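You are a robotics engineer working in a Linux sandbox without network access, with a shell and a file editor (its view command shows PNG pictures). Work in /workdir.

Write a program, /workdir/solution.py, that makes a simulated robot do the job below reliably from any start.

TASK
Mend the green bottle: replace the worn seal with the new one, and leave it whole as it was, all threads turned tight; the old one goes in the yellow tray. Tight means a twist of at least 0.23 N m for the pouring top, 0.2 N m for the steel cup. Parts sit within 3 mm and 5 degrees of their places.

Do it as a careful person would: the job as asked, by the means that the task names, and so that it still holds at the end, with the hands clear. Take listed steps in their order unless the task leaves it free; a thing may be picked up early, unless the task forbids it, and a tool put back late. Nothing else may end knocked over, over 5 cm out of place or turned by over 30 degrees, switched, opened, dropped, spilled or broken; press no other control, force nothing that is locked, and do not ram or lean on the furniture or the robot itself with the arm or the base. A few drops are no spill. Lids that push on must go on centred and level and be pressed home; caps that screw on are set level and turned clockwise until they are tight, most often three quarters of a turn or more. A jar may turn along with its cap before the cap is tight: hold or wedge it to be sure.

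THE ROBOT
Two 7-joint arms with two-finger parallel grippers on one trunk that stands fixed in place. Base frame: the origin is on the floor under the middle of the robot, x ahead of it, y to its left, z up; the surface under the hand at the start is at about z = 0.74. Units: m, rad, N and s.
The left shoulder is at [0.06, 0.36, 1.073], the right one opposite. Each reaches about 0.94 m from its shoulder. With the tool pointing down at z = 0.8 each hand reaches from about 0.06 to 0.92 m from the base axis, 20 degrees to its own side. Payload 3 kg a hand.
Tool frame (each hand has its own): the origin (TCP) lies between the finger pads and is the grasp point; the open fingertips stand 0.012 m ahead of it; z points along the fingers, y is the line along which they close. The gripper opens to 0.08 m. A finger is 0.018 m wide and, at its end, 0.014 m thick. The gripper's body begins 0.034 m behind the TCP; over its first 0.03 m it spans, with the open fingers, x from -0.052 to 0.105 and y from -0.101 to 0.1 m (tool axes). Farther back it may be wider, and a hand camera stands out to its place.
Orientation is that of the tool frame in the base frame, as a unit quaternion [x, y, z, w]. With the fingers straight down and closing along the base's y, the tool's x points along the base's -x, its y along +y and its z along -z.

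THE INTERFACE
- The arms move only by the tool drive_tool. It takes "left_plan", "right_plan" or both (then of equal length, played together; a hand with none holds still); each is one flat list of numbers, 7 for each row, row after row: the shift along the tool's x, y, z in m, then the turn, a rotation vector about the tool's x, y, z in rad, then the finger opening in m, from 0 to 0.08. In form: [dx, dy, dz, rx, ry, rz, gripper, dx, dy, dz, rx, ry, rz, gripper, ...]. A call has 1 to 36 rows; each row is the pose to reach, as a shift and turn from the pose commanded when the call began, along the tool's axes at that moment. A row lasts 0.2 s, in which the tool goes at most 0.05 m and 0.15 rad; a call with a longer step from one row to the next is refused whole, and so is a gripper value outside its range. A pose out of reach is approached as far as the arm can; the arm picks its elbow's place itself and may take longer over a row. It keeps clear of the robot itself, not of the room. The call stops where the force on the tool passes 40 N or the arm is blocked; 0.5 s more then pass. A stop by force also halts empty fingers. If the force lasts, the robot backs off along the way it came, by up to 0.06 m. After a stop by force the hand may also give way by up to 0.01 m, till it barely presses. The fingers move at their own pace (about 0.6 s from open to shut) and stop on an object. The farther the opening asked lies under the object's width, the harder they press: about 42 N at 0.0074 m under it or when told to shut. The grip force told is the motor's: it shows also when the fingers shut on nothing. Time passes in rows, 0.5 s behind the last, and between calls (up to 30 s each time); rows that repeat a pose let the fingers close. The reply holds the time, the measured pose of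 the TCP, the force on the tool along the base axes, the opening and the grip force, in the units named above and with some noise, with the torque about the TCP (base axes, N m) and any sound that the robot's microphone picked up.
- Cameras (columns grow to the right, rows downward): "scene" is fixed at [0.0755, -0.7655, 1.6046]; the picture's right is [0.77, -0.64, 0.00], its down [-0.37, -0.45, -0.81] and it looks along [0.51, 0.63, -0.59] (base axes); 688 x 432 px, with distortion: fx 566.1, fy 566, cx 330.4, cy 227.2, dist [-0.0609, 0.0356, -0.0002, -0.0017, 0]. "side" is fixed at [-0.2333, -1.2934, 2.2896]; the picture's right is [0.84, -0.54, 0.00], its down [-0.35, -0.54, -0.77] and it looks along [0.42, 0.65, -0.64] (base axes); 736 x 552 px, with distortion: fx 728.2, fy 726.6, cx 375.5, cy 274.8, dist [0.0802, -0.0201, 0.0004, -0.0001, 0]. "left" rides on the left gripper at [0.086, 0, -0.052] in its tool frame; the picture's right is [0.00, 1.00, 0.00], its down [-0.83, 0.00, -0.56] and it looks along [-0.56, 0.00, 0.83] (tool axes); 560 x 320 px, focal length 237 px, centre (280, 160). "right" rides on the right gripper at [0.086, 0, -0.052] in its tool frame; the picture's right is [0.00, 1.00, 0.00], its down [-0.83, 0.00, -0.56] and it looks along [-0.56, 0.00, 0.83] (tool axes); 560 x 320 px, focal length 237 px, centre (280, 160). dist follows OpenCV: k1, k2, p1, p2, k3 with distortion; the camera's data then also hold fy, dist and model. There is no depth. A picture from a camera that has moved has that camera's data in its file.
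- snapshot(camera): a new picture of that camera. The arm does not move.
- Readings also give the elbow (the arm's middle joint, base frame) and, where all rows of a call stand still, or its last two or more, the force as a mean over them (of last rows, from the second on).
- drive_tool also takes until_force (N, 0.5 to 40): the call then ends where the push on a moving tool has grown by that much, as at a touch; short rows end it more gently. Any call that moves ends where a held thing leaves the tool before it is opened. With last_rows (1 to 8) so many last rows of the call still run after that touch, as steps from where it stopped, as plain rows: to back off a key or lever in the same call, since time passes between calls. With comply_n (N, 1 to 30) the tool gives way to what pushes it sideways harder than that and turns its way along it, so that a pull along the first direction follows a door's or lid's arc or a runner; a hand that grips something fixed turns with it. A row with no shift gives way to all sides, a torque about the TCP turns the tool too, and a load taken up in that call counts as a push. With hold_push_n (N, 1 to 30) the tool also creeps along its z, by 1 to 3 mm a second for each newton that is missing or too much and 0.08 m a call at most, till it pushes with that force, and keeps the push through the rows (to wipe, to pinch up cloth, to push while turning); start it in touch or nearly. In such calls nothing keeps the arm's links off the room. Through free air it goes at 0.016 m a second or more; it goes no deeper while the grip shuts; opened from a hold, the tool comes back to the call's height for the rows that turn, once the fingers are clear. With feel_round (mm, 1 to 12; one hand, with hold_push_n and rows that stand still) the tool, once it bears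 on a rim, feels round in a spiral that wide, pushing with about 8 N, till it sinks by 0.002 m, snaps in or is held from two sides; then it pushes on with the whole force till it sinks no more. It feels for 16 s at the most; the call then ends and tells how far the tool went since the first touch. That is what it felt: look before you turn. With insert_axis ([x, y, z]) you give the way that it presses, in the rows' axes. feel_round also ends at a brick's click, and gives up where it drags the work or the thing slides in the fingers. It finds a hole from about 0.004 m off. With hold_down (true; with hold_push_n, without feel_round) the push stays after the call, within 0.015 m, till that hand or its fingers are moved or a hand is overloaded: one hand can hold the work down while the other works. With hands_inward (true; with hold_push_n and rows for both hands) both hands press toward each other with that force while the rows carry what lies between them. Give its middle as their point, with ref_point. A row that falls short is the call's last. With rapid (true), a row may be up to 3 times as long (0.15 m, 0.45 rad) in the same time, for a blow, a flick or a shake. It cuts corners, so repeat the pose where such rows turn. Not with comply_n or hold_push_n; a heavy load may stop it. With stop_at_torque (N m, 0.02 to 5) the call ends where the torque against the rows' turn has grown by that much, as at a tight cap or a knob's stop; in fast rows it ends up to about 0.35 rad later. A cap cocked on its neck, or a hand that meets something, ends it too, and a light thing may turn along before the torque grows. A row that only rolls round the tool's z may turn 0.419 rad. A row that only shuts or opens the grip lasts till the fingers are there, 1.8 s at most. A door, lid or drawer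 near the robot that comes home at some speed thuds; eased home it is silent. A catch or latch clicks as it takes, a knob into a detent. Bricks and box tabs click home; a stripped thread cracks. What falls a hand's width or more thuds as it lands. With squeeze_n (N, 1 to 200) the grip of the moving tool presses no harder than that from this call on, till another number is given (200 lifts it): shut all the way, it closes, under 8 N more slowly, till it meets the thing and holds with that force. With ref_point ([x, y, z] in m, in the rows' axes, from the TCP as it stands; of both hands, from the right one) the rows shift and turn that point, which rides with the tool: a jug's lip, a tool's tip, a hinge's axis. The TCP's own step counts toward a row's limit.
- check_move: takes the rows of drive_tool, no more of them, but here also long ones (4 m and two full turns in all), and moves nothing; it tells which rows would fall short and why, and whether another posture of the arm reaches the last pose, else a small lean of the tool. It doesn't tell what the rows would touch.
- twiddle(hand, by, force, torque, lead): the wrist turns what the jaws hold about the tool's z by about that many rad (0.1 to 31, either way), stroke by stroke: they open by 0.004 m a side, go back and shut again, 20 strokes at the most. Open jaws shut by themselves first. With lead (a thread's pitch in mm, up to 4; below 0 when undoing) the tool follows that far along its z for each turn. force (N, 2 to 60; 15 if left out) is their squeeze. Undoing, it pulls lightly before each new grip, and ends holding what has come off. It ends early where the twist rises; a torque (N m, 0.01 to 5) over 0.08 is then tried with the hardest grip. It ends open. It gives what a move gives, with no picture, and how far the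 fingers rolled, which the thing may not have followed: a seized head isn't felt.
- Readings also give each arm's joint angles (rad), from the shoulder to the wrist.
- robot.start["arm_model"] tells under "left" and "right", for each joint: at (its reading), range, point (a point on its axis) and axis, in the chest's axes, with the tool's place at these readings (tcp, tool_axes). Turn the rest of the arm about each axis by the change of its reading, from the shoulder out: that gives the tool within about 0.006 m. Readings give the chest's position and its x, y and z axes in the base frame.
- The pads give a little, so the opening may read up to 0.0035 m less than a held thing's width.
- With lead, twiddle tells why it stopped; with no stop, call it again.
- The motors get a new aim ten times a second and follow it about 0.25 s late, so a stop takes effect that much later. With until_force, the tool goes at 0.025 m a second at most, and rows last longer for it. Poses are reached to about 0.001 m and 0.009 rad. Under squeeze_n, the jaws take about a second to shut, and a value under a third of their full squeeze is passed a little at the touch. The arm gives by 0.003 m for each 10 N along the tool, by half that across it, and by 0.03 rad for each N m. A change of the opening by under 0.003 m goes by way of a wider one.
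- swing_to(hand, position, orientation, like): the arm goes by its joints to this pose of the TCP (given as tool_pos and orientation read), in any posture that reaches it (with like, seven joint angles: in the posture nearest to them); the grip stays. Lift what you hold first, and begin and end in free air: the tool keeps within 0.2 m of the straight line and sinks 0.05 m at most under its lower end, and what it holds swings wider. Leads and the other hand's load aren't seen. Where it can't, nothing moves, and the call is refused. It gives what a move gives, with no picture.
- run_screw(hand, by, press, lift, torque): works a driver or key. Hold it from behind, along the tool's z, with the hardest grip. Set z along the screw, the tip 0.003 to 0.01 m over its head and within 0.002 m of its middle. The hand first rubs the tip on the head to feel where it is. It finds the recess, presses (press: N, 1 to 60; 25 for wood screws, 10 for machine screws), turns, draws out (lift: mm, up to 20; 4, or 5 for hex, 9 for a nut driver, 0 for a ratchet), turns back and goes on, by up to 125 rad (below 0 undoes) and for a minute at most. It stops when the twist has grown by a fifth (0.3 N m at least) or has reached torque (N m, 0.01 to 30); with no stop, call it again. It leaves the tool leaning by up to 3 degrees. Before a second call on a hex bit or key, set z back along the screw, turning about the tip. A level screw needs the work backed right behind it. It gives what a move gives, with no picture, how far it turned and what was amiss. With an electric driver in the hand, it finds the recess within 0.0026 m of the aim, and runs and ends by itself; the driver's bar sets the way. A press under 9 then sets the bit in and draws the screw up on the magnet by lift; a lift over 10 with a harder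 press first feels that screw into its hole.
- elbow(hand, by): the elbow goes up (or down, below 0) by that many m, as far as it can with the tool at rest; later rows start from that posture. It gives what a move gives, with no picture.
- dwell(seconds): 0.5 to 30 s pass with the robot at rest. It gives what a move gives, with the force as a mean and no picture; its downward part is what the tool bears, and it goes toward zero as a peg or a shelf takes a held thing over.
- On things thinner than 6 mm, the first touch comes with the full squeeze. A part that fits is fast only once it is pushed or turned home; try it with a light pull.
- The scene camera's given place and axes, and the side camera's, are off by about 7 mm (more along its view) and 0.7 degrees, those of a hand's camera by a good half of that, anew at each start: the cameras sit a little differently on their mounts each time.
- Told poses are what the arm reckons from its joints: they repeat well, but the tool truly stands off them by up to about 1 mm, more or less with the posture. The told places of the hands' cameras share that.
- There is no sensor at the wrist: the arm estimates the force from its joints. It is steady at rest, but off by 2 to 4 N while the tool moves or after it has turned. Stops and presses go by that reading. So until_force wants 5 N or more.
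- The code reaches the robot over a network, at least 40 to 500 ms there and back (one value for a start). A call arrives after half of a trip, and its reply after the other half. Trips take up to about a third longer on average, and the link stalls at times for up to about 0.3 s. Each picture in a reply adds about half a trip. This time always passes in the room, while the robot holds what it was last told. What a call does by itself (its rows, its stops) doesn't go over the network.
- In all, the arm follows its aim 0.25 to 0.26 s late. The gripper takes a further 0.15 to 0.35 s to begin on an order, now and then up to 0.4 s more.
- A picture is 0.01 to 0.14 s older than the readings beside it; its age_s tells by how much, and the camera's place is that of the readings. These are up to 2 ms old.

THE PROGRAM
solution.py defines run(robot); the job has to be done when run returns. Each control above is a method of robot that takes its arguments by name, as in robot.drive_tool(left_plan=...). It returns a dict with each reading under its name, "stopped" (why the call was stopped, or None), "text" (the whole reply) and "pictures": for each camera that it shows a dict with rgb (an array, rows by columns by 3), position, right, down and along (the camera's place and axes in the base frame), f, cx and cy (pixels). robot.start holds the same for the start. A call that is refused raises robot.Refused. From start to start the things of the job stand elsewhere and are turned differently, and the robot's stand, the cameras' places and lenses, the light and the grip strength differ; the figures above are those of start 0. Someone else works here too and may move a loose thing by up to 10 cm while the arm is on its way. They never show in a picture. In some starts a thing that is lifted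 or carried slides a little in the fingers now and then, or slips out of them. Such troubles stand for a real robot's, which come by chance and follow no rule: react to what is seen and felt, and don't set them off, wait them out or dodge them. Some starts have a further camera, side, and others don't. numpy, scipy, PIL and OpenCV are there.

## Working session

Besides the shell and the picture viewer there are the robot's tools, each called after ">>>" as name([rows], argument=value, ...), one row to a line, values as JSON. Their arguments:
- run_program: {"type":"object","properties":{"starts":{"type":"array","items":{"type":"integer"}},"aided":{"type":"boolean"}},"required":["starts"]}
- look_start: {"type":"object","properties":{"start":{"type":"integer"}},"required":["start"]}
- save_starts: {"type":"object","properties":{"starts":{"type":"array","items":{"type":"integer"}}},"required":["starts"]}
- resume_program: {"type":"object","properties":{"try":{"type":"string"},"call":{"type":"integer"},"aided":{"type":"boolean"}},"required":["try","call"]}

Start 0 reads:
time_s: 0.0
left_tool_pos: [0.5074, 0.3737, 1.13]
left_orientation: [0.0, 1.0, 0.0, 0.0]
left_ft_force: [0.0, 0.0, 0.0]
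left_wrist_torque: [0.0, 0.0, 0.0]
left_grip_width: 0.0801
left_grip_force: 0.1
left_joint angles: [0.0, -0.342, -0.028, 2.281, -0.01, 1.203, -0.021]
left_elbow: [0.032, 0.362, 1.3981]
right_tool_pos: [0.542, -0.0927, 1.1105]
right_orientation: [0.0, 1.0, 0.0, 0.0]
right_ft_force: [0.0, 0.0, 0.0]
right_wrist_torque: [0.0, 0.0, 0.0]
right_grip_width: 0.0801
right_grip_force: 0.0
right_joint angles: [0.38, -0.017, 0.126, 1.986, 0.002, 1.173, 0.504]
right_elbow: [0.1269, -0.3219, 1.39]
chest position: [-0.0, 0.0, 1.0732]
chest axes: [[1.0, 0.0, 0.0], [0.0, 1.0, 0.0], [0.0, 0.0, 1.0]]
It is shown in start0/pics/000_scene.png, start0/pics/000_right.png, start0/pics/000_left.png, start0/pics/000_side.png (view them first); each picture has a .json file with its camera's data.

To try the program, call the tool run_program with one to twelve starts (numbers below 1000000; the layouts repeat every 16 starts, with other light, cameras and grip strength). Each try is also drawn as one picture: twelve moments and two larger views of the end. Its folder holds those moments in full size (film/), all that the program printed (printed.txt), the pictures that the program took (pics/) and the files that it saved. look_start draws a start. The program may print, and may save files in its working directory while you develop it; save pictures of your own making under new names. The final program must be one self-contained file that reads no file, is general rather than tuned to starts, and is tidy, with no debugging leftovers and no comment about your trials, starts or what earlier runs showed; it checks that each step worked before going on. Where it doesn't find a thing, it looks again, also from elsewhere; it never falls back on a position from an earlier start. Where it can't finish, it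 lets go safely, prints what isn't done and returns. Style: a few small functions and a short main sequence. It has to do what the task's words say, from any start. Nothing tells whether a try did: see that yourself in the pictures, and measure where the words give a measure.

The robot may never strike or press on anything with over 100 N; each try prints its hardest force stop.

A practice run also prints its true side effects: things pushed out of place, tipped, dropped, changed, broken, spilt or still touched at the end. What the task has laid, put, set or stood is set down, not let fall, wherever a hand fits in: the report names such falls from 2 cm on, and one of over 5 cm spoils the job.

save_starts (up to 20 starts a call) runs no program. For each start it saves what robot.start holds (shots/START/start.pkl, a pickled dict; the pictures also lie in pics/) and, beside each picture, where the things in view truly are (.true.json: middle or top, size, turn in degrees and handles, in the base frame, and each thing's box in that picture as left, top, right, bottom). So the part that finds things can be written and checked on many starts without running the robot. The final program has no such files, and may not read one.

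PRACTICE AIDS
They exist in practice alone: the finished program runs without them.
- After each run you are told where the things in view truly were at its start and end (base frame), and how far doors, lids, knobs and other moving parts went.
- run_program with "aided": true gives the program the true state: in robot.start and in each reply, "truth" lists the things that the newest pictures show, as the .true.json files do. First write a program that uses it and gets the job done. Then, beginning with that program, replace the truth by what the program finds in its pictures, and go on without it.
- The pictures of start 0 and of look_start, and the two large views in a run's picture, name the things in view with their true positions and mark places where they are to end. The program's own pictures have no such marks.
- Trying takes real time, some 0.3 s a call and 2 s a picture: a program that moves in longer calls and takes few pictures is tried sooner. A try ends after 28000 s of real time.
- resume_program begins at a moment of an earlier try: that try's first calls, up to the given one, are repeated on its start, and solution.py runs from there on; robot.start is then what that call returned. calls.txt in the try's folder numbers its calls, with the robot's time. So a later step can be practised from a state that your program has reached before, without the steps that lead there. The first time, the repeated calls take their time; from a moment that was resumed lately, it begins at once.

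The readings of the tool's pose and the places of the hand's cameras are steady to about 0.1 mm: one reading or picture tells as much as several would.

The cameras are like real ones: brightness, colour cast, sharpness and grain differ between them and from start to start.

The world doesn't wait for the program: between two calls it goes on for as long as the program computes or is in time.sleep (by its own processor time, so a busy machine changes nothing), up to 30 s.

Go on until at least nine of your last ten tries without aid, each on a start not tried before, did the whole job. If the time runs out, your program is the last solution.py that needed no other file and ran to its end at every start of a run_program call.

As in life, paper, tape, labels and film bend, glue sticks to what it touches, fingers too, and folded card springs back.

```bash
cd /workdir; ls -laR . | head -50; for f in start0/pics/*.json; do echo $f; cat $f; echo; done; nproc; free -g; python3 -V
```

```text
.:
total 16
drwxr-xr-x  4 agent agent 4096 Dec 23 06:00 .
drwxr-xr-x 22 root  root  4096 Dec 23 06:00 ..
drwxr-xr-x  2 agent agent 4096 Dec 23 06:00 pics
drwxr-xr-x  3 agent agent 4096 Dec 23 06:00 start0

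./pics:
total 8
drwxr-xr-x 2 agent agent 4096 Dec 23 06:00 .
drwxr-xr-x 4 agent agent 4096 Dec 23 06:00 ..

./start0:
total 12
drwxr-xr-x 3 agent agent 4096 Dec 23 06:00 .
drwxr-xr-x 4 agent agent 4096 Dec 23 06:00 ..
drwxr-xr-x 2 agent agent 4096 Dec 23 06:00 pics

./start0/pics:
total 1448
drwxr-xr-x 2 agent agent   4096 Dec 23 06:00 .
drwxr-xr-x 3 agent agent   4096 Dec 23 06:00 ..
-rw-r--r-- 1 agent agent    194 Jan  1  1970 000_left.json
-rw-r--r-- 1 agent agent 220173 Jan  1  1970 000_left.png
-rw-r--r-- 1 agent agent    191 Jan  1  1970 000_right.json
-rw-r--r-- 1 agent agent 233965 Jan  1  1970 000_right.png
-rw-r--r-- 1 agent agent    276 Jan  1  1970 000_scene.json
-rw-r--r-- 1 agent agent 376920 Jan  1  1970 000_scene.png
-rw-r--r-- 1 agent agent    278 Jan  1  1970 000_side.json
-rw-r--r-- 1 agent agent 617455 Jan  1  1970 000_side.png
start0/pics/000_left.json
{"position": [0.421, 0.3735, 1.1824], "right": [-0.0003, 1.0, 0.0002], "down": [0.8254, 0.0001, 0.5646], "along": [0.5646, 0.0003, -0.8254], "f": 236.7, "cx": 280.0, "cy": 160.0, "age_s": 0.042}
start0/pics/000_right.json
{"position": [0.4552, -0.0911, 1.1617], "right": [0.0002, 1.0, 0.0001], "down": [0.8257, -0.0001, 0.564], "along": [0.564, 0.0, -0.8257], "f": 236.7, "cx": 280.0, "cy": 160.0, "age_s": 0.028}
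start0/pics/000_scene.json
{"position": [0.0755, -0.7655, 1.6046], "right": [0.7725, -0.635, 0.0], "down": [-0.3724, -0.4531, -0.81], "along": [0.5143, 0.6257, -0.5865], "f": 566.1, "cx": 330.4, "cy": 227.2, "fy": 566.0, "dist": [-0.0609, 0.0356, -0.0002, -0.0017, 0], "model": "radial", "age_s": 0.087}
start0/pics/000_side.json
{"position": [-0.2333, -1.2934, 2.2896], "right": [0.8396, -0.5432, 0.0], "down": [-0.3461, -0.535, -0.7707], "along": [0.4187, 0.6471, -0.6372], "f": 728.2, "cx": 375.5, "cy": 274.8, "fy": 726.6, "dist": [0.0802, -0.0201, 0.0004, -0.0001, 0], "model": "radial", "age_s": 0.109}
2
               total        used        free      shared  buff/cache   available
Mem:               3           0           3           0           0           3
Swap:              0           0           0
Python 3.13.15
```

View /workdir/start0/pics/000_scene.png

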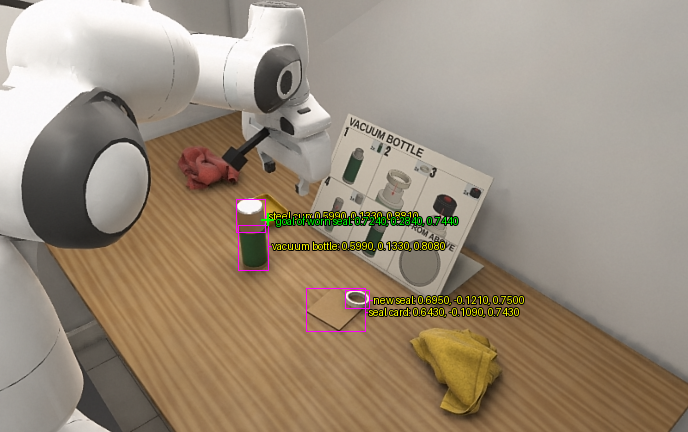

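View /workdir/start0/pics/000_right.png

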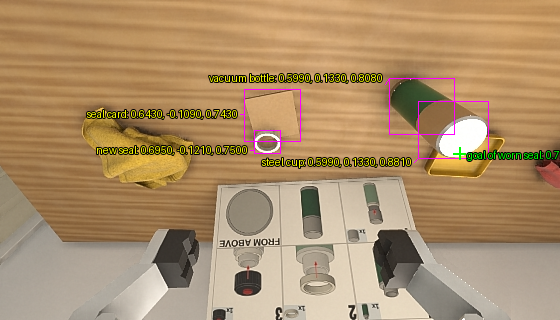

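View /workdir/start0/pics/000_left.png

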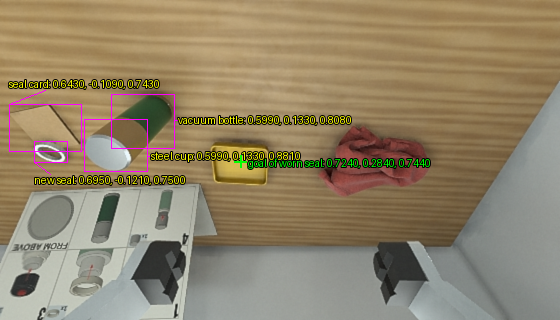

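View /workdir/start0/pics/000_side.png

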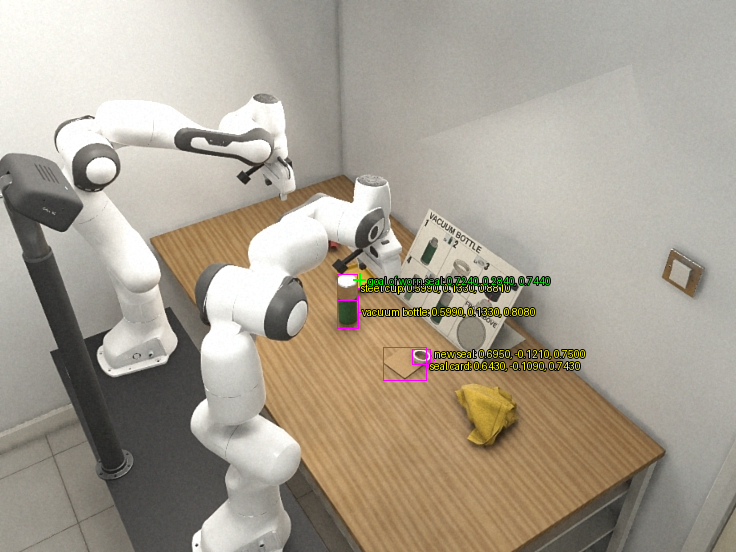

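>>> save_starts(starts=[0,1,2,3,4,5,6,7,8,9,10,11,12,13,14,15])

```text
shots/0: start.pkl, pics/000_scene.true.json, pics/000_right.true.json, pics/000_left.true.json, pics/000_side.true.json
shots/1: start.pkl, pics/000_scene.true.json, pics/000_right.true.json, pics/000_left.true.json, pics/000_side.true.json
shots/2: start.pkl, pics/000_scene.true.json, pics/000_right.true.json, pics/000_left.true.json, pics/000_side.true.json
shots/3: start.pkl, pics/000_scene.true.json, pics/000_right.true.json, pics/000_left.true.json, pics/000_side.true.json
shots/4: start.pkl, pics/000_scene.true.json, pics/000_right.true.json, pics/000_left.true.json, pics/000_side.true.json
shots/5: start.pkl, pics/000_scene.true.json, pics/000_right.true.json, pics/000_left.true.json, pics/000_side.true.json
shots/6: start.pkl, pics/000_scene.true.json, pics/000_right.true.json, pics/000_left.true.json, pics/000_side.true.json
shots/7: start.pkl, pics/000_scene.true.json, pics/000_right.true.json, pics/000_left.true.json, pics/000_side.true.json
shots/8: start.pkl, pics/000_scene.true.json, pics/000_right.true.json, pics/000_left.true.json, pics/000_side.true.json
shots/9: start.pkl, pics/000_scene.true.json, pics/000_right.true.json, pics/000_left.true.json, pics/000_side.true.json
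shots/10: start.pkl, pics/000_scene.true.json, pics/000_right.true.json, pics/000_left.true.json, pics/000_side.true.json
shots/11: start.pkl, pics/000_scene.true.json, pics/000_right.true.json, pics/000_left.true.json, pics/000_side.true.json
shots/12: start.pkl, pics/000_scene.true.json, pics/000_right.true.json, pics/000_left.true.json, pics/000_side.true.json
shots/13: start.pkl, pics/000_scene.true.json, pics/000_right.true.json, pics/000_left.true.json, pics/000_side.true.json
shots/14: start.pkl, pics/000_scene.true.json, pics/000_right.true.json, pics/000_left.true.json, pics/000_side.true.json
shots/15: start.pkl, pics/000_scene.true.json, pics/000_right.true.json, pics/000_left.true.json, pics/000_side.true.json
```

```bash
cd /workdir; ls -R shots | head -40; for f in shots/0/pics/*.true.json; do echo $f; cat $f; echo; done; pip list 2>/dev/null
```

```text
shots:
0
1
10
11
12
13
14
15
2
3
4
5
6
7
8
9

shots/0:
pics
start.pkl

shots/0/pics:
000_left.json
000_left.png
000_left.true.json
000_right.json
000_right.png
000_right.true.json
000_scene.json
000_scene.png
000_scene.true.json
000_side.json
000_side.png
000_side.true.json

shots/1:
pics
start.pkl

shots/0/pics/000_left.true.json
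{"time_s": 0.0, "things": [{"name": "vacuum bottle", "centre": [0.599, 0.133, 0.808], "size": [0.06, 0.06, 0.137], "yaw": -84.0, "tilt": 0, "foot_top_z": [0.74, 0.877], "box": [111, 94, 174, 148]}, {"name": "new seal", "centre": [0.695, -0.121, 0.75], "size": [0.052, 0.052, 0.01], "yaw": -10.0, "tilt": 12, "foot_top_z": [0.738, 0.763], "box": [34, 141, 67, 162]}, {"name": "steel cup", "centre": [0.599, 0.133, 0.881], "size": [0.06, 0.06, 0.051], "yaw": -84.0, "tilt": 0, "foot_top_z": [0.855, 0.906], "box": [84, 119, 147, 171]}, {"name": "scrap tray", "top": [0.724, 0.284, 0.744], "size": [0.114, 0.094], "yaw": -94.0}, {"name": "seal card", "centre": [0.643, -0.109, 0.743], "size": [0.09, 0.09, 0.006], "yaw": -79.0, "tilt": 0, "foot_top_z": [0.74, 0.746], "box": [9, 104, 81, 151]}]}
shots/0/pics/000_right.true.json
{"time_s": 0.0, "things": [{"name": "vacuum bottle", "centre": [0.599, 0.133, 0.808], "size": [0.06, 0.06, 0.137], "yaw": -84.0, "tilt": 0, "foot_top_z": [0.74, 0.877], "box": [389, 78, 454, 134]}, {"name": "new seal", "centre": [0.695, -0.121, 0.75], "size": [0.052, 0.052, 0.01], "yaw": -10.0, "tilt": 12, "foot_top_z": [0.738, 0.763], "box": [254, 130, 280, 153]}, {"name": "steel cup", "centre": [0.599, 0.133, 0.881], "size": [0.06, 0.06, 0.051], "yaw": -84.0, "tilt": 0, "foot_top_z": [0.855, 0.906], "box": [418, 101, 488, 158]}, {"name": "scrap tray", "top": [0.724, 0.284, 0.744], "size": [0.114, 0.094], "yaw": -94.0}, {"name": "seal card", "centre": [0.643, -0.109, 0.743], "size": [0.09, 0.09, 0.006], "yaw": -79.0, "tilt": 0, "foot_top_z": [0.74, 0.746], "box": [244, 89, 300, 141]}]}
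shots/0/pics/000_scene.true.json
{"time_s": 0.0, "things": [{"name": "vacuum bottle", "centre": [0.599, 0.133, 0.808], "size": [0.06, 0.06, 0.137], "yaw": -84.0, "tilt": 0, "foot_top_z": [0.74, 0.877], "box": [238, 225, 268, 270]}, {"name": "new seal", "centre": [0.695, -0.121, 0.75], "size": [0.052, 0.052, 0.01], "yaw": -10.0, "tilt": 12, "foot_top_z": [0.738, 0.763], "box": [345, 290, 369, 308]}, {"name": "steel cup", "centre": [0.599, 0.133, 0.881], "size": [0.06, 0.06, 0.051], "yaw": -84.0, "tilt": 0, "foot_top_z": [0.855, 0.906], "box": [236, 199, 265, 232]}, {"name": "scrap tray", "top": [0.724, 0.284, 0.744], "size": [0.114, 0.094], "yaw": -94.0}, {"name": "seal card", "centre": [0.643, -0.109, 0.743], "size": [0.09, 0.09, 0.006], "yaw": -79.0, "tilt": 0, "foot_top_z": [0.74, 0.746], "box": [306, 288, 365, 331]}]}
shots/0/pics/000_side.true.json
{"time_s": 0.0, "things": [{"name": "vacuum bottle", "centre": [0.599, 0.133, 0.808], "size": [0.06, 0.06, 0.137], "yaw": -84.0, "tilt": 0, "foot_top_z": [0.74, 0.877], "box": [337, 295, 358, 328]}, {"name": "new seal", "centre": [0.695, -0.121, 0.75], "size": [0.052, 0.052, 0.01], "yaw": -10.0, "tilt": 12, "foot_top_z": [0.738, 0.763], "box": [412, 349, 430, 364]}, {"name": "steel cup", "centre": [0.599, 0.133, 0.881], "size": [0.06, 0.06, 0.051], "yaw": -84.0, "tilt": 0, "foot_top_z": [0.855, 0.906], "box": [337, 274, 357, 300]}, {"name": "scrap tray", "top": [0.724, 0.284, 0.744], "size": [0.114, 0.094], "yaw": -94.0}, {"name": "seal card", "centre": [0.643, -0.109, 0.743], "size": [0.09, 0.09, 0.006], "yaw": -79.0, "tilt": 0, "foot_top_z": [0.74, 0.746], "box": [383, 347, 426, 380]}]}
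```

```bash
cd /workdir; cat > /tmp/a.py <<'E'
import json,pickle,glob,numpy as np
from PIL import Image
for s in range(16):
    th={}
    for f in glob.glob(f'shots/{s}/pics/*.true.json'):
        for t in json.load(open(f))['things']: th[t['name']]=t
    d=pickle.load(open(f'shots/{s}/start.pkl','rb'))
    print(s, d['left_tool_pos'], d['right_tool_pos'], d['chest position'], list(d['pictures']))
    for n,t in th.items(): print('   ',n,{k:v for k,v in t.items() if k not in('name','box')})
print({k:(v if k!='pictures' else None) for k,v in d.items()})
for cam in ['scene','side','left','right']:
    ims=[Image.open(f'shots/{s}/pics/000_{cam}.png') for s in range(16)]
    w,h=ims[0].size
    for part in range(2):
        M=Image.new('RGB',(w*3,h*3))
        for i,im in enumerate(ims[part*8:part*8+8]): M.paste(im,((i%3)*w,(i//3)*h))
        M.save(f'/tmp/m_{cam}{part}.png')
E
python3 /tmp/a.py
```

```text
0 [0.5074, 0.3737, 1.13] [0.542, -0.0927, 1.1105] [-0.0, 0.0, 1.0732] ['scene', 'right', 'left', 'side']
    vacuum bottle {'centre': [0.599, 0.133, 0.808], 'size': [0.06, 0.06, 0.137], 'yaw': -84.0, 'tilt': 0, 'foot_top_z': [0.74, 0.877]}
    new seal {'centre': [0.695, -0.121, 0.75], 'size': [0.052, 0.052, 0.01], 'yaw': -10.0, 'tilt': 12, 'foot_top_z': [0.738, 0.763]}
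    steel cup {'centre': [0.599, 0.133, 0.881], 'size': [0.06, 0.06, 0.051], 'yaw': -84.0, 'tilt': 0, 'foot_top_z': [0.855, 0.906]}
    scrap tray {'top': [0.724, 0.284, 0.744], 'size': [0.114, 0.094], 'yaw': -94.0}
    seal card {'centre': [0.643, -0.109, 0.743], 'size': [0.09, 0.09, 0.006], 'yaw': -79.0, 'tilt': 0, 'foot_top_z': [0.74, 0.746]}
1 [0.6136, 0.1155, 1.0576] [0.564, -0.3568, 1.0844] [0.0001, -0.0001, 1.073] ['scene', 'right', 'left', 'side']
    vacuum bottle {'centre': [0.563, -0.157, 0.808], 'size': [0.06, 0.06, 0.137], 'yaw': -46.0, 'tilt': 0, 'foot_top_z': [0.74, 0.877]}
    new seal {'centre': [0.75, -0.247, 0.745], 'size': [0.052, 0.052, 0.01], 'yaw': -149.0, 'tilt': 0, 'foot_top_z': [0.74, 0.75]}
    steel cup {'centre': [0.563, -0.157, 0.881], 'size': [0.06, 0.06, 0.051], 'yaw': -46.0, 'tilt': 0, 'foot_top_z': [0.855, 0.906]}
    scrap tray {'top': [0.644, -0.007, 0.744], 'size': [0.114, 0.094], 'yaw': -146.0}
    yellow tray {'centre': [0.644, -0.007, 0.751], 'size': [0.12, 0.1, 0.022], 'yaw': -146.0, 'tilt': 0, 'foot_top_z': [0.74, 0.762]}
    seal card {'centre': [0.635, -0.3, 0.743], 'size': [0.09, 0.09, 0.006], 'yaw': -83.0, 'tilt': 0, 'foot_top_z': [0.74, 0.746]}
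    red baby t-shirt {'centre': [0.723, 0.367, 0.76], 'corners': [[0.635, 0.32, 0.742], [0.748, 0.257, 0.762], [0.763, 0.476, 0.751], [0.706, 0.487, 0.761]], 'top_z': 0.795, 'own_corners': [[0.679, 0.388, 0.741], [0.711, 0.384, 0.742], [0.661, 0.397, 0.743], [0.754, 0.313, 0.741]], 'lies_open': 0.28, 'neck': [0.731, 0.436, 0.742]}
    yellow baby t-shirt {'centre': [0.723, -0.58, 0.763], 'corners': [[0.622, -0.624, 0.748], [0.778, -0.647, 0.742], [0.798, -0.528, 0.748], [0.698, -0.475, 0.743]], 'top_z': 0.81, 'own_corners': [[0.779, -0.628, 0.775], [0.627, -0.63, 0.742], [0.709, -0.484, 0.741], [0.798, -0.611, 0.767]], 'lies_open': 0.25, 'neck': [0.789, -0.625, 0.742]}
    leaflet {'centre': [0.915, -0.12, 0.873], 'size': [0.42, 0.193, 0.265], 'yaw': -90.0, 'tilt': 0, 'foot_top_z': [0.74, 1.005]}
2 [0.5104, 0.326, 1.0528] [0.4902, -0.1604, 1.0609] [-0.0001, -0.0001, 1.0731] ['scene', 'right', 'left', 'side']
    vacuum bottle {'centre': [0.717, 0.1, 0.808], 'size': [0.06, 0.06, 0.137], 'yaw': -154.0, 'tilt': 0, 'foot_top_z': [0.74, 0.877]}
    new seal {'centre': [0.841, 0.011, 0.745], 'size': [0.052, 0.052, 0.01], 'yaw': 128.0, 'tilt': 0, 'foot_top_z': [0.74, 0.75]}
    steel cup {'centre': [0.717, 0.1, 0.881], 'size': [0.06, 0.06, 0.051], 'yaw': -154.0, 'tilt': 0, 'foot_top_z': [0.855, 0.906]}
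    scrap tray {'top': [0.813, 0.246, 0.744], 'size': [0.114, 0.094], 'yaw': -79.0}
    seal card {'centre': [0.727, -0.122, 0.743], 'size': [0.09, 0.09, 0.006], 'yaw': -104.0, 'tilt': 0, 'foot_top_z': [0.74, 0.746]}
    yellow tray {'centre': [0.813, 0.246, 0.751], 'size': [0.12, 0.1, 0.022], 'yaw': -79.0, 'tilt': 0, 'foot_top_z': [0.74, 0.762]}
3 [0.5084, 0.1578, 1.1127] [0.5836, -0.379, 1.1396] [-0.0001, 0.0, 1.0729] ['scene', 'right', 'left', 'side']
    vacuum bottle {'centre': [0.677, -0.126, 0.808], 'size': [0.06, 0.06, 0.137], 'yaw': -80.0, 'tilt': 0, 'foot_top_z': [0.74, 0.877]}
    new seal {'centre': [0.695, -0.391, 0.745], 'size': [0.052, 0.052, 0.01], 'yaw': -71.0, 'tilt': 0, 'foot_top_z': [0.74, 0.75]}
    steel cup {'centre': [0.677, -0.126, 0.881], 'size': [0.06, 0.06, 0.051], 'yaw': -80.0, 'tilt': 0, 'foot_top_z': [0.855, 0.906]}
    scrap tray {'top': [0.685, 0.09, 0.744], 'size': [0.114, 0.094], 'yaw': -87.0}
    yellow tray {'centre': [0.685, 0.09, 0.751], 'size': [0.12, 0.1, 0.022], 'yaw': -87.0, 'tilt': 0, 'foot_top_z': [0.74, 0.762]}
    seal card {'centre': [0.716, -0.275, 0.743], 'size': [0.09, 0.09, 0.006], 'yaw': -74.0, 'tilt': 0, 'foot_top_z': [0.74, 0.746]}
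4 [0.6762, 0.171, 1.0972] [0.4544, -0.2458, 1.0958] [-0.0, 0.0001, 1.0729] ['scene', 'right', 'left', 'side']
    vacuum bottle {'centre': [0.565, -0.084, 0.808], 'size': [0.06, 0.06, 0.137], 'yaw': -72.0, 'tilt': 0, 'foot_top_z': [0.74, 0.877]}
    new seal {'centre': [0.684, -0.124, 0.745], 'size': [0.052, 0.052, 0.01], 'yaw': -178.0, 'tilt': 0, 'foot_top_z': [0.74, 0.75]}
    steel cup {'centre': [0.565, -0.084, 0.881], 'size': [0.06, 0.06, 0.051], 'yaw': -72.0, 'tilt': 0, 'foot_top_z': [0.855, 0.906]}
    scrap tray {'top': [0.698, -0.013, 0.744], 'size': [0.114, 0.094], 'yaw': -176.0}
    yellow tray {'centre': [0.698, -0.013, 0.751], 'size': [0.12, 0.1, 0.022], 'yaw': -176.0, 'tilt': 0, 'foot_top_z': [0.74, 0.762]}
    red baby t-shirt {'centre': [0.723, 0.417, 0.76], 'corners': [[0.635, 0.37, 0.742], [0.747, 0.307, 0.762], [0.763, 0.526, 0.751], [0.706, 0.538, 0.761]], 'top_z': 0.795, 'own_corners': [[0.679, 0.438, 0.741], [0.711, 0.435, 0.742], [0.661, 0.448, 0.743], [0.754, 0.363, 0.741]], 'lies_open': 0.28, 'neck': [0.73, 0.486, 0.742]}
    seal card {'centre': [0.692, -0.229, 0.743], 'size': [0.09, 0.09, 0.006], 'yaw': -93.0, 'tilt': 0, 'foot_top_z': [0.74, 0.746]}
    leaflet {'centre': [0.907, -0.104, 0.873], 'size': [0.42, 0.193, 0.265], 'yaw': -92.0, 'tilt': 0, 'foot_top_z': [0.74, 1.005]}
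5 [0.5618, 0.1754, 1.1185] [0.4321, -0.2779, 1.0865] [-0.0001, -0.0, 1.0728] ['scene', 'right', 'left', 'side']
    vacuum bottle {'centre': [0.648, -0.043, 0.808], 'size': [0.06, 0.06, 0.137], 'yaw': -64.0, 'tilt': 0, 'foot_top_z': [0.74, 0.877]}
    new seal {'centre': [0.715, -0.311, 0.745], 'size': [0.052, 0.052, 0.01], 'yaw': 12.0, 'tilt': 0, 'foot_top_z': [0.74, 0.75]}
    steel cup {'centre': [0.648, -0.043, 0.881], 'size': [0.06, 0.06, 0.051], 'yaw': -64.0, 'tilt': 0, 'foot_top_z': [0.855, 0.906]}
    scrap tray {'top': [0.671, 0.165, 0.744], 'size': [0.114, 0.094], 'yaw': -67.0}
    yellow tray {'centre': [0.671, 0.165, 0.751], 'size': [0.12, 0.1, 0.022], 'yaw': -67.0, 'tilt': 0, 'foot_top_z': [0.74, 0.762]}
    seal card {'centre': [0.637, -0.166, 0.743], 'size': [0.09, 0.09, 0.006], 'yaw': -97.0, 'tilt': 0, 'foot_top_z': [0.74, 0.746]}
6 [0.5593, 0.2419, 1.0642] [0.5111, -0.2171, 1.1567] [-0.0001, -0.0, 1.073] ['scene', 'right', 'left', 'side']
    vacuum bottle {'centre': [0.754, -0.048, 0.808], 'size': [0.06, 0.06, 0.137], 'yaw': -107.0, 'tilt': 0, 'foot_top_z': [0.74, 0.877]}
    new seal {'centre': [0.822, -0.195, 0.745], 'size': [0.052, 0.052, 0.01], 'yaw': -106.0, 'tilt': 0, 'foot_top_z': [0.74, 0.75]}
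    steel cup {'centre': [0.754, -0.048, 0.881], 'size': [0.06, 0.06, 0.051], 'yaw': -107.0, 'tilt': 0, 'foot_top_z': [0.855, 0.906]}
    scrap tray {'top': [0.756, 0.123, 0.744], 'size': [0.114, 0.094], 'yaw': -93.0}
    yellow tray {'centre': [0.756, 0.123, 0.751], 'size': [0.12, 0.1, 0.022], 'yaw': -93.0, 'tilt': 0, 'foot_top_z': [0.74, 0.762]}
    red baby t-shirt {'centre': [0.823, 0.417, 0.76], 'corners': [[0.735, 0.37, 0.742], [0.848, 0.307, 0.762], [0.863, 0.526, 0.751], [0.806, 0.537, 0.761]], 'top_z': 0.795, 'own_corners': [[0.779, 0.438, 0.741], [0.811, 0.434, 0.742], [0.761, 0.447, 0.743], [0.854, 0.363, 0.741]], 'lies_open': 0.28, 'neck': [0.831, 0.486, 0.742]}
7 [0.5313, 0.2249, 1.106] [0.6518, -0.1789, 1.142] [0.0002, -0.0002, 1.0731] ['scene', 'right', 'left', 'side']
    vacuum bottle {'centre': [0.741, 0.053, 0.808], 'size': [0.06, 0.06, 0.137], 'yaw': -49.0, 'tilt': 0, 'foot_top_z': [0.74, 0.877]}
    new seal {'centre': [0.583, -0.045, 0.745], 'size': [0.052, 0.052, 0.01], 'yaw': -92.0, 'tilt': 0, 'foot_top_z': [0.74, 0.75]}
    steel cup {'centre': [0.741, 0.053, 0.881], 'size': [0.06, 0.06, 0.051], 'yaw': -49.0, 'tilt': 0, 'foot_top_z': [0.855, 0.906]}
    scrap tray {'top': [0.662, 0.213, 0.744], 'size': [0.114, 0.094], 'yaw': -84.0}
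    yellow tray {'centre': [0.662, 0.213, 0.751], 'size': [0.12, 0.1, 0.022], 'yaw': -84.0, 'tilt': 0, 'foot_top_z': [0.74, 0.762]}
    seal card {'centre': [0.67, -0.161, 0.743], 'size': [0.09, 0.09, 0.006], 'yaw': -116.0, 'tilt': 0, 'foot_top_z': [0.74, 0.746]}
8 [0.5763, 0.2328, 1.0678] [0.6389, -0.1575, 1.094] [-0.0, 0.0, 1.0729] ['scene', 'right', 'left', 'side']
    vacuum bottle {'centre': [0.77, 0.065, 0.808], 'size': [0.06, 0.06, 0.137], 'yaw': -51.0, 'tilt': 0, 'foot_top_z': [0.74, 0.877]}
    new seal {'centre': [0.788, -0.198, 0.751], 'size': [0.052, 0.052, 0.01], 'yaw': -151.0, 'tilt': 0, 'foot_top_z': [0.746, 0.756]}
    steel cup {'centre': [0.77, 0.065, 0.881], 'size': [0.06, 0.06, 0.051], 'yaw': -51.0, 'tilt': 0, 'foot_top_z': [0.855, 0.906]}
    scrap tray {'top': [0.771, 0.193, 0.744], 'size': [0.114, 0.094], 'yaw': -90.0}
    seal card {'centre': [0.751, -0.2, 0.743], 'size': [0.09, 0.09, 0.006], 'yaw': -111.0, 'tilt': 0, 'foot_top_z': [0.74, 0.746]}
    yellow tray {'centre': [0.771, 0.193, 0.751], 'size': [0.12, 0.1, 0.022], 'yaw': -90.0, 'tilt': 0, 'foot_top_z': [0.74, 0.762]}
    leaflet {'centre': [0.968, -0.083, 0.873], 'size': [0.42, 0.193, 0.265], 'yaw': -96.0, 'tilt': 0, 'foot_top_z': [0.74, 1.005]}
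9 [0.5462, 0.1832, 1.1537] [0.5304, -0.2794, 1.0681] [0.0002, -0.0001, 1.073] ['scene', 'right', 'left', 'side']
    vacuum bottle {'centre': [0.613, -0.037, 0.808], 'size': [0.06, 0.06, 0.137], 'yaw': -108.0, 'tilt': 0, 'foot_top_z': [0.74, 0.877]}
    new seal {'centre': [0.829, -0.088, 0.745], 'size': [0.052, 0.052, 0.01], 'yaw': -86.0, 'tilt': 0, 'foot_top_z': [0.74, 0.75]}
    steel cup {'centre': [0.613, -0.037, 0.881], 'size': [0.06, 0.06, 0.051], 'yaw': -108.0, 'tilt': 0, 'foot_top_z': [0.855, 0.906]}
    scrap tray {'top': [0.779, 0.209, 0.744], 'size': [0.114, 0.094], 'yaw': -121.0}
    seal card {'centre': [0.736, -0.151, 0.743], 'size': [0.09, 0.09, 0.006], 'yaw': -90.0, 'tilt': 0, 'foot_top_z': [0.74, 0.746]}
    yellow baby t-shirt {'centre': [0.823, -0.43, 0.763], 'corners': [[0.722, -0.474, 0.748], [0.878, -0.497, 0.742], [0.898, -0.378, 0.748], [0.798, -0.325, 0.743]], 'top_z': 0.81, 'own_corners': [[0.879, -0.478, 0.775], [0.727, -0.48, 0.742], [0.809, -0.334, 0.741], [0.898, -0.461, 0.767]], 'lies_open': 0.25, 'neck': [0.889, -0.475, 0.742]}
10 [0.5759, 0.2912, 1.1031] [0.5942, -0.1137, 1.0819] [-0.0001, -0.0001, 1.0728] ['scene', 'right', 'left', 'side']
    vacuum bottle {'centre': [0.591, 0.067, 0.808], 'size': [0.06, 0.06, 0.137], 'yaw': -123.0, 'tilt': 0, 'foot_top_z': [0.74, 0.877]}
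    new seal {'centre': [0.736, 0.017, 0.745], 'size': [0.052, 0.052, 0.01], 'yaw': -147.0, 'tilt': 0, 'foot_top_z': [0.74, 0.75]}
    steel cup {'centre': [0.591, 0.067, 0.881], 'size': [0.06, 0.06, 0.051], 'yaw': -123.0, 'tilt': 0, 'foot_top_z': [0.855, 0.906]}
    scrap tray {'top': [0.662, 0.198, 0.744], 'size': [0.114, 0.094], 'yaw': -100.0}
    seal card {'centre': [0.696, -0.199, 0.743], 'size': [0.09, 0.09, 0.006], 'yaw': -90.0, 'tilt': 0, 'foot_top_z': [0.74, 0.746]}
    yellow tray {'centre': [0.662, 0.198, 0.751], 'size': [0.12, 0.1, 0.022], 'yaw': -100.0, 'tilt': 0, 'foot_top_z': [0.74, 0.762]}
    leaflet {'centre': [0.894, -0.06, 0.873], 'size': [0.42, 0.193, 0.265], 'yaw': -92.0, 'tilt': 0, 'foot_top_z': [0.74, 1.005]}
    red baby t-shirt {'centre': [0.723, 0.467, 0.76], 'corners': [[0.635, 0.42, 0.742], [0.747, 0.357, 0.762], [0.763, 0.576, 0.751], [0.706, 0.588, 0.761]], 'top_z': 0.795, 'own_corners': [[0.679, 0.488, 0.741], [0.711, 0.485, 0.742], [0.661, 0.498, 0.743], [0.754, 0.413, 0.741]], 'lies_open': 0.28, 'neck': [0.73, 0.536, 0.742]}
11 [0.613, 0.2526, 1.0544] [0.5373, -0.2865, 1.136] [0.0, 0.0001, 1.073] ['scene', 'right', 'left', 'side']
    vacuum bottle {'centre': [0.644, -0.071, 0.808], 'size': [0.06, 0.06, 0.137], 'yaw': -95.0, 'tilt': 0, 'foot_top_z': [0.74, 0.877]}
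    new seal {'centre': [0.78, -0.002, 0.745], 'size': [0.052, 0.052, 0.01], 'yaw': -176.0, 'tilt': 0, 'foot_top_z': [0.74, 0.75]}
    steel cup {'centre': [0.644, -0.071, 0.881], 'size': [0.06, 0.06, 0.051], 'yaw': -95.0, 'tilt': 0, 'foot_top_z': [0.855, 0.906]}
    scrap tray {'top': [0.695, 0.124, 0.744], 'size': [0.114, 0.094], 'yaw': -125.0}
    yellow tray {'centre': [0.695, 0.124, 0.751], 'size': [0.12, 0.1, 0.022], 'yaw': -125.0, 'tilt': 0, 'foot_top_z': [0.74, 0.762]}
    red baby t-shirt {'centre': [0.773, 0.417, 0.76], 'corners': [[0.685, 0.37, 0.742], [0.798, 0.307, 0.762], [0.813, 0.526, 0.751], [0.756, 0.537, 0.761]], 'top_z': 0.795, 'own_corners': [[0.729, 0.438, 0.741], [0.761, 0.434, 0.742], [0.711, 0.447, 0.743], [0.804, 0.363, 0.741]], 'lies_open': 0.28, 'neck': [0.781, 0.486, 0.742]}
    seal card {'centre': [0.699, -0.23, 0.743], 'size': [0.09, 0.09, 0.006], 'yaw': -92.0, 'tilt': 0, 'foot_top_z': [0.74, 0.746]}
12 [0.5463, 0.2557, 1.1385] [0.5443, -0.2238, 1.0938] [-0.0, 0.0001, 1.073] ['scene', 'right', 'left', 'side']
    vacuum bottle {'centre': [0.735, 0.091, 0.808], 'size': [0.06, 0.06, 0.137], 'yaw': -163.0, 'tilt': 0, 'foot_top_z': [0.74, 0.877]}
    new seal {'centre': [0.702, -0.164, 0.751], 'size': [0.052, 0.052, 0.01], 'yaw': 79.0, 'tilt': 0, 'foot_top_z': [0.746, 0.756]}
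    steel cup {'centre': [0.735, 0.091, 0.881], 'size': [0.06, 0.06, 0.051], 'yaw': -163.0, 'tilt': 0, 'foot_top_z': [0.855, 0.906]}
    scrap tray {'top': [0.766, 0.234, 0.744], 'size': [0.114, 0.094], 'yaw': -89.0}
    seal card {'centre': [0.74, -0.174, 0.743], 'size': [0.09, 0.09, 0.006], 'yaw': -61.0, 'tilt': 0, 'foot_top_z': [0.74, 0.746]}
13 [0.6188, 0.2297, 1.0875] [0.532, -0.2765, 1.0532] [0.0001, 0.0002, 1.073] ['scene', 'right', 'left', 'side']
    vacuum bottle {'centre': [0.706, 0.011, 0.808], 'size': [0.06, 0.06, 0.137], 'yaw': -30.0, 'tilt': 0, 'foot_top_z': [0.74, 0.877]}
    new seal {'centre': [0.749, -0.117, 0.745], 'size': [0.052, 0.052, 0.01], 'yaw': 86.0, 'tilt': 0, 'foot_top_z': [0.74, 0.75]}
    steel cup {'centre': [0.706, 0.011, 0.881], 'size': [0.06, 0.06, 0.051], 'yaw': -30.0, 'tilt': 0, 'foot_top_z': [0.855, 0.906]}
    scrap tray {'top': [0.626, 0.137, 0.744], 'size': [0.114, 0.094], 'yaw': -81.0}
    seal card {'centre': [0.632, -0.259, 0.743], 'size': [0.09, 0.09, 0.006], 'yaw': -95.0, 'tilt': 0, 'foot_top_z': [0.74, 0.746]}
    yellow tray {'centre': [0.626, 0.137, 0.751], 'size': [0.12, 0.1, 0.022], 'yaw': -81.0, 'tilt': 0, 'foot_top_z': [0.74, 0.762]}
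    red baby t-shirt {'centre': [0.723, 0.417, 0.76], 'corners': [[0.635, 0.37, 0.742], [0.747, 0.307, 0.762], [0.763, 0.526, 0.751], [0.706, 0.538, 0.761]], 'top_z': 0.795, 'own_corners': [[0.679, 0.438, 0.741], [0.711, 0.435, 0.742], [0.661, 0.448, 0.743], [0.754, 0.363, 0.741]], 'lies_open': 0.28, 'neck': [0.73, 0.486, 0.742]}
    yellow baby t-shirt {'centre': [0.723, -0.529, 0.763], 'corners': [[0.623, -0.574, 0.748], [0.778, -0.597, 0.742], [0.798, -0.477, 0.748], [0.698, -0.425, 0.743]], 'top_z': 0.81, 'own_corners': [[0.779, -0.578, 0.775], [0.627, -0.58, 0.742], [0.709, -0.434, 0.741], [0.798, -0.561, 0.767]], 'lies_open': 0.25, 'neck': [0.79, -0.575, 0.742]}
    leaflet {'centre': [0.899, -0.149, 0.873], 'size': [0.42, 0.193, 0.265], 'yaw': -90.0, 'tilt': 0, 'foot_top_z': [0.74, 1.005]}
14 [0.5764, 0.2447, 1.0633] [0.492, -0.2854, 1.1545] [0.0001, -0.0, 1.0731] ['scene', 'right', 'left', 'side']
    vacuum bottle {'centre': [0.751, -0.073, 0.808], 'size': [0.06, 0.06, 0.137], 'yaw': -109.0, 'tilt': 0, 'foot_top_z': [0.74, 0.877]}
    new seal {'centre': [0.686, -0.234, 0.75], 'size': [0.052, 0.052, 0.01], 'yaw': -24.0, 'tilt': 12, 'foot_top_z': [0.739, 0.762]}
    steel cup {'centre': [0.751, -0.073, 0.881], 'size': [0.06, 0.06, 0.051], 'yaw': -109.0, 'tilt': 0, 'foot_top_z': [0.855, 0.906]}
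    scrap tray {'top': [0.775, 0.1, 0.744], 'size': [0.114, 0.094], 'yaw': 14.0}
    yellow tray {'centre': [0.775, 0.1, 0.751], 'size': [0.12, 0.1, 0.022], 'yaw': 14.0, 'tilt': 0, 'foot_top_z': [0.74, 0.762]}
    red baby t-shirt {'centre': [0.823, 0.467, 0.76], 'corners': [[0.735, 0.42, 0.742], [0.848, 0.357, 0.762], [0.863, 0.576, 0.751], [0.806, 0.587, 0.761]], 'top_z': 0.795, 'own_corners': [[0.779, 0.488, 0.741], [0.811, 0.484, 0.742], [0.761, 0.497, 0.743], [0.854, 0.413, 0.741]], 'lies_open': 0.28, 'neck': [0.831, 0.536, 0.742]}
15 [0.5586, 0.1208, 1.078] [0.4426, -0.293, 1.0614] [-0.0002, 0.0001, 1.073] ['scene', 'right', 'left', 'side']
    vacuum bottle {'centre': [0.747, -0.025, 0.808], 'size': [0.06, 0.06, 0.137], 'yaw': -45.0, 'tilt': 0, 'foot_top_z': [0.74, 0.877]}
    new seal {'centre': [0.767, -0.285, 0.745], 'size': [0.052, 0.052, 0.01], 'yaw': -96.0, 'tilt': 0, 'foot_top_z': [0.74, 0.75]}
    steel cup {'centre': [0.747, -0.025, 0.881], 'size': [0.06, 0.06, 0.051], 'yaw': -45.0, 'tilt': 0, 'foot_top_z': [0.855, 0.906]}
    scrap tray {'top': [0.6, -0.041, 0.744], 'size': [0.114, 0.094], 'yaw': -7.0}
    yellow tray {'centre': [0.6, -0.041, 0.751], 'size': [0.12, 0.1, 0.022], 'yaw': -7.0, 'tilt': 0, 'foot_top_z': [0.74, 0.762]}
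    seal card {'centre': [0.639, -0.275, 0.743], 'size': [0.09, 0.09, 0.006], 'yaw': -88.0, 'tilt': 0, 'foot_top_z': [0.74, 0.746]}
{'stopped': None, 'text': 'time_s: 0.0\nleft_tool_pos: [0.5586, 0.1208, 1.078]\nleft_orientation: [0.0, 1.0, 0.0, 0.0]\nleft_ft_force: [0.0, 0.0, 0.0]\nleft_wrist_torque: [0.0, 0.0, 0.0]\nleft_grip_width: 0.0801\nleft_grip_force: 0.0\nleft_joint angles: [0.37, 0.012, 0.079, 2.037, -0.002, 1.093, 0.449]\nleft_elbow: [0.138, 0.323, 1.3878]\nright_tool_pos: [0.4426, -0.293, 1.0614]\nright_orientation: [-0.001, 1.0, 0.0, 0.001]\nright_ft_force: [0.0, 0.0, 0.0]\nright_wrist_torque: [0.0, 0.0, 0.0]\nright_grip_width: 0.0801\nright_grip_force: 0.1\nright_joint angles: [0.091, -0.483, 0.077, 2.583, 0.042, 1.038, 0.138]\nright_elbow: [-0.0141, -0.36, 1.3911]\nchest position: [-0.0002, 0.0001, 1.073]\nchest axes: [[1.0, 0.0004, 0.0], [-0.0004, 1.0, 0.0], [0.0, 0.0, 1.0]]', 'time_s': 0.0, 'left_tool_pos': [0.5586, 0.1208, 1.078], 'left_orientation': [0.0, 1.0, 0.0, 0.0], 'left_ft_force': [0.0, 0.0, 0.0], 'left_wrist_torque': [0.0, 0.0, 0.0], 'left_grip_width': 0.0801, 'left_grip_force': 0.0, 'left_joint angles': [0.37, 0.012, 0.079, 2.037, -0.002, 1.093, 0.449], 'left_elbow': [0.138, 0.323, 1.3878], 'right_tool_pos': [0.4426, -0.293, 1.0614], 'right_orientation': [-0.001, 1.0, 0.0, 0.001], 'right_ft_force': [0.0, 0.0, 0.0], 'right_wrist_torque': [0.0, 0.0, 0.0], 'right_grip_width': 0.0801, 'right_grip_force': 0.1, 'right_joint angles': [0.091, -0.483, 0.077, 2.583, 0.042, 1.038, 0.138], 'right_elbow': [-0.0141, -0.36, 1.3911], 'chest position': [-0.0002, 0.0001, 1.073], 'chest axes': [[1.0, 0.0004, 0.0], [-0.0004, 1.0, 0.0], [0.0, 0.0, 1.0]], 'pictures': None, 'arm_model': {'left': {'at': [0.37036, 0.01204, 0.07767, 2.03662, -0.00157, 1.0931, 0.44872],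 'range': [[-2.86234, 2.86234], [-1.72788, 1.72788], [-2.86234, 2.86234], [0.10472, 3.03687], [-2.86234, 2.86234], [-0.57596, 3.12414], [-3.64774, 2.07694]], 'point': [[0.06, 0.36, 0.0], [0.06, 0.36, 0.0], [0.0635, 0.3586, 0.316], [0.1379, 0.3229, 0.315], [0.4794, 0.1586, 0.2117], [0.4794, 0.1586, 0.2117], [0.5587, 0.1205, 0.1047]], 'axis': [[0.0, 0.0, -1.0], [0.362, 0.9322, 0.0], [-0.0112, 0.0043, -0.9999], [0.4332, 0.9013, -0.0009], [-0.8002, 0.3851, 0.4598], [0.4339, 0.901, 0.0005], [-0.0002, -0.0004, 1.0]], 'slides': [False, False, False, False, False, False, False], 'tcp': [0.5587, 0.1205, 0.0047], 'tool_axes': [[-1.0, 0.0, -0.0002], [0.0, 1.0, 0.0004], [0.0002, 0.0004, -1.0]]}, 'right': {'at': [0.09076, -0.48328, 0.07767, 2.58291, 0.04206, 1.03865, 0.13753], 'range': [[-2.86234, 2.86234], [-1.72788, 1.72788], [-2.86234, 2.86234], [0.10472, 3.03687], [-2.86234, 2.86234], [-0.57596, 3.12414], [-3.64774, 2.07694]], 'point': [[0.06, -0.36, 0.0], [0.06, -0.36, 0.0], [-0.0862, -0.3733, 0.2798], [-0.0143, -0.3603, 0.318], [0.3547, -0.3054, 0.1952], [0.3547, -0.3054, 0.1952], [0.4421, -0.2932, 0.0884]], 'axis': [[0.0, 0.0, 1.0], [-0.0907, 0.9959, 0.0], [-0.4628, -0.0421, 0.8855], [-0.1588, 0.9866, -0.036], [0.8547, 0.1191, -0.5052], [-0.138, 0.9904, 0.0002], [0.0025, 0.0005, -1.0]], 'slides': [False, False, False, False, False, False, False], 'tcp': [0.4424, -0.2932, -0.0116], 'tool_axes': [[-1.0, -0.0009, -0.0025], [-0.0009, 1.0, 0.0005], [0.0025, 0.0005, -1.0]]}}}
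```

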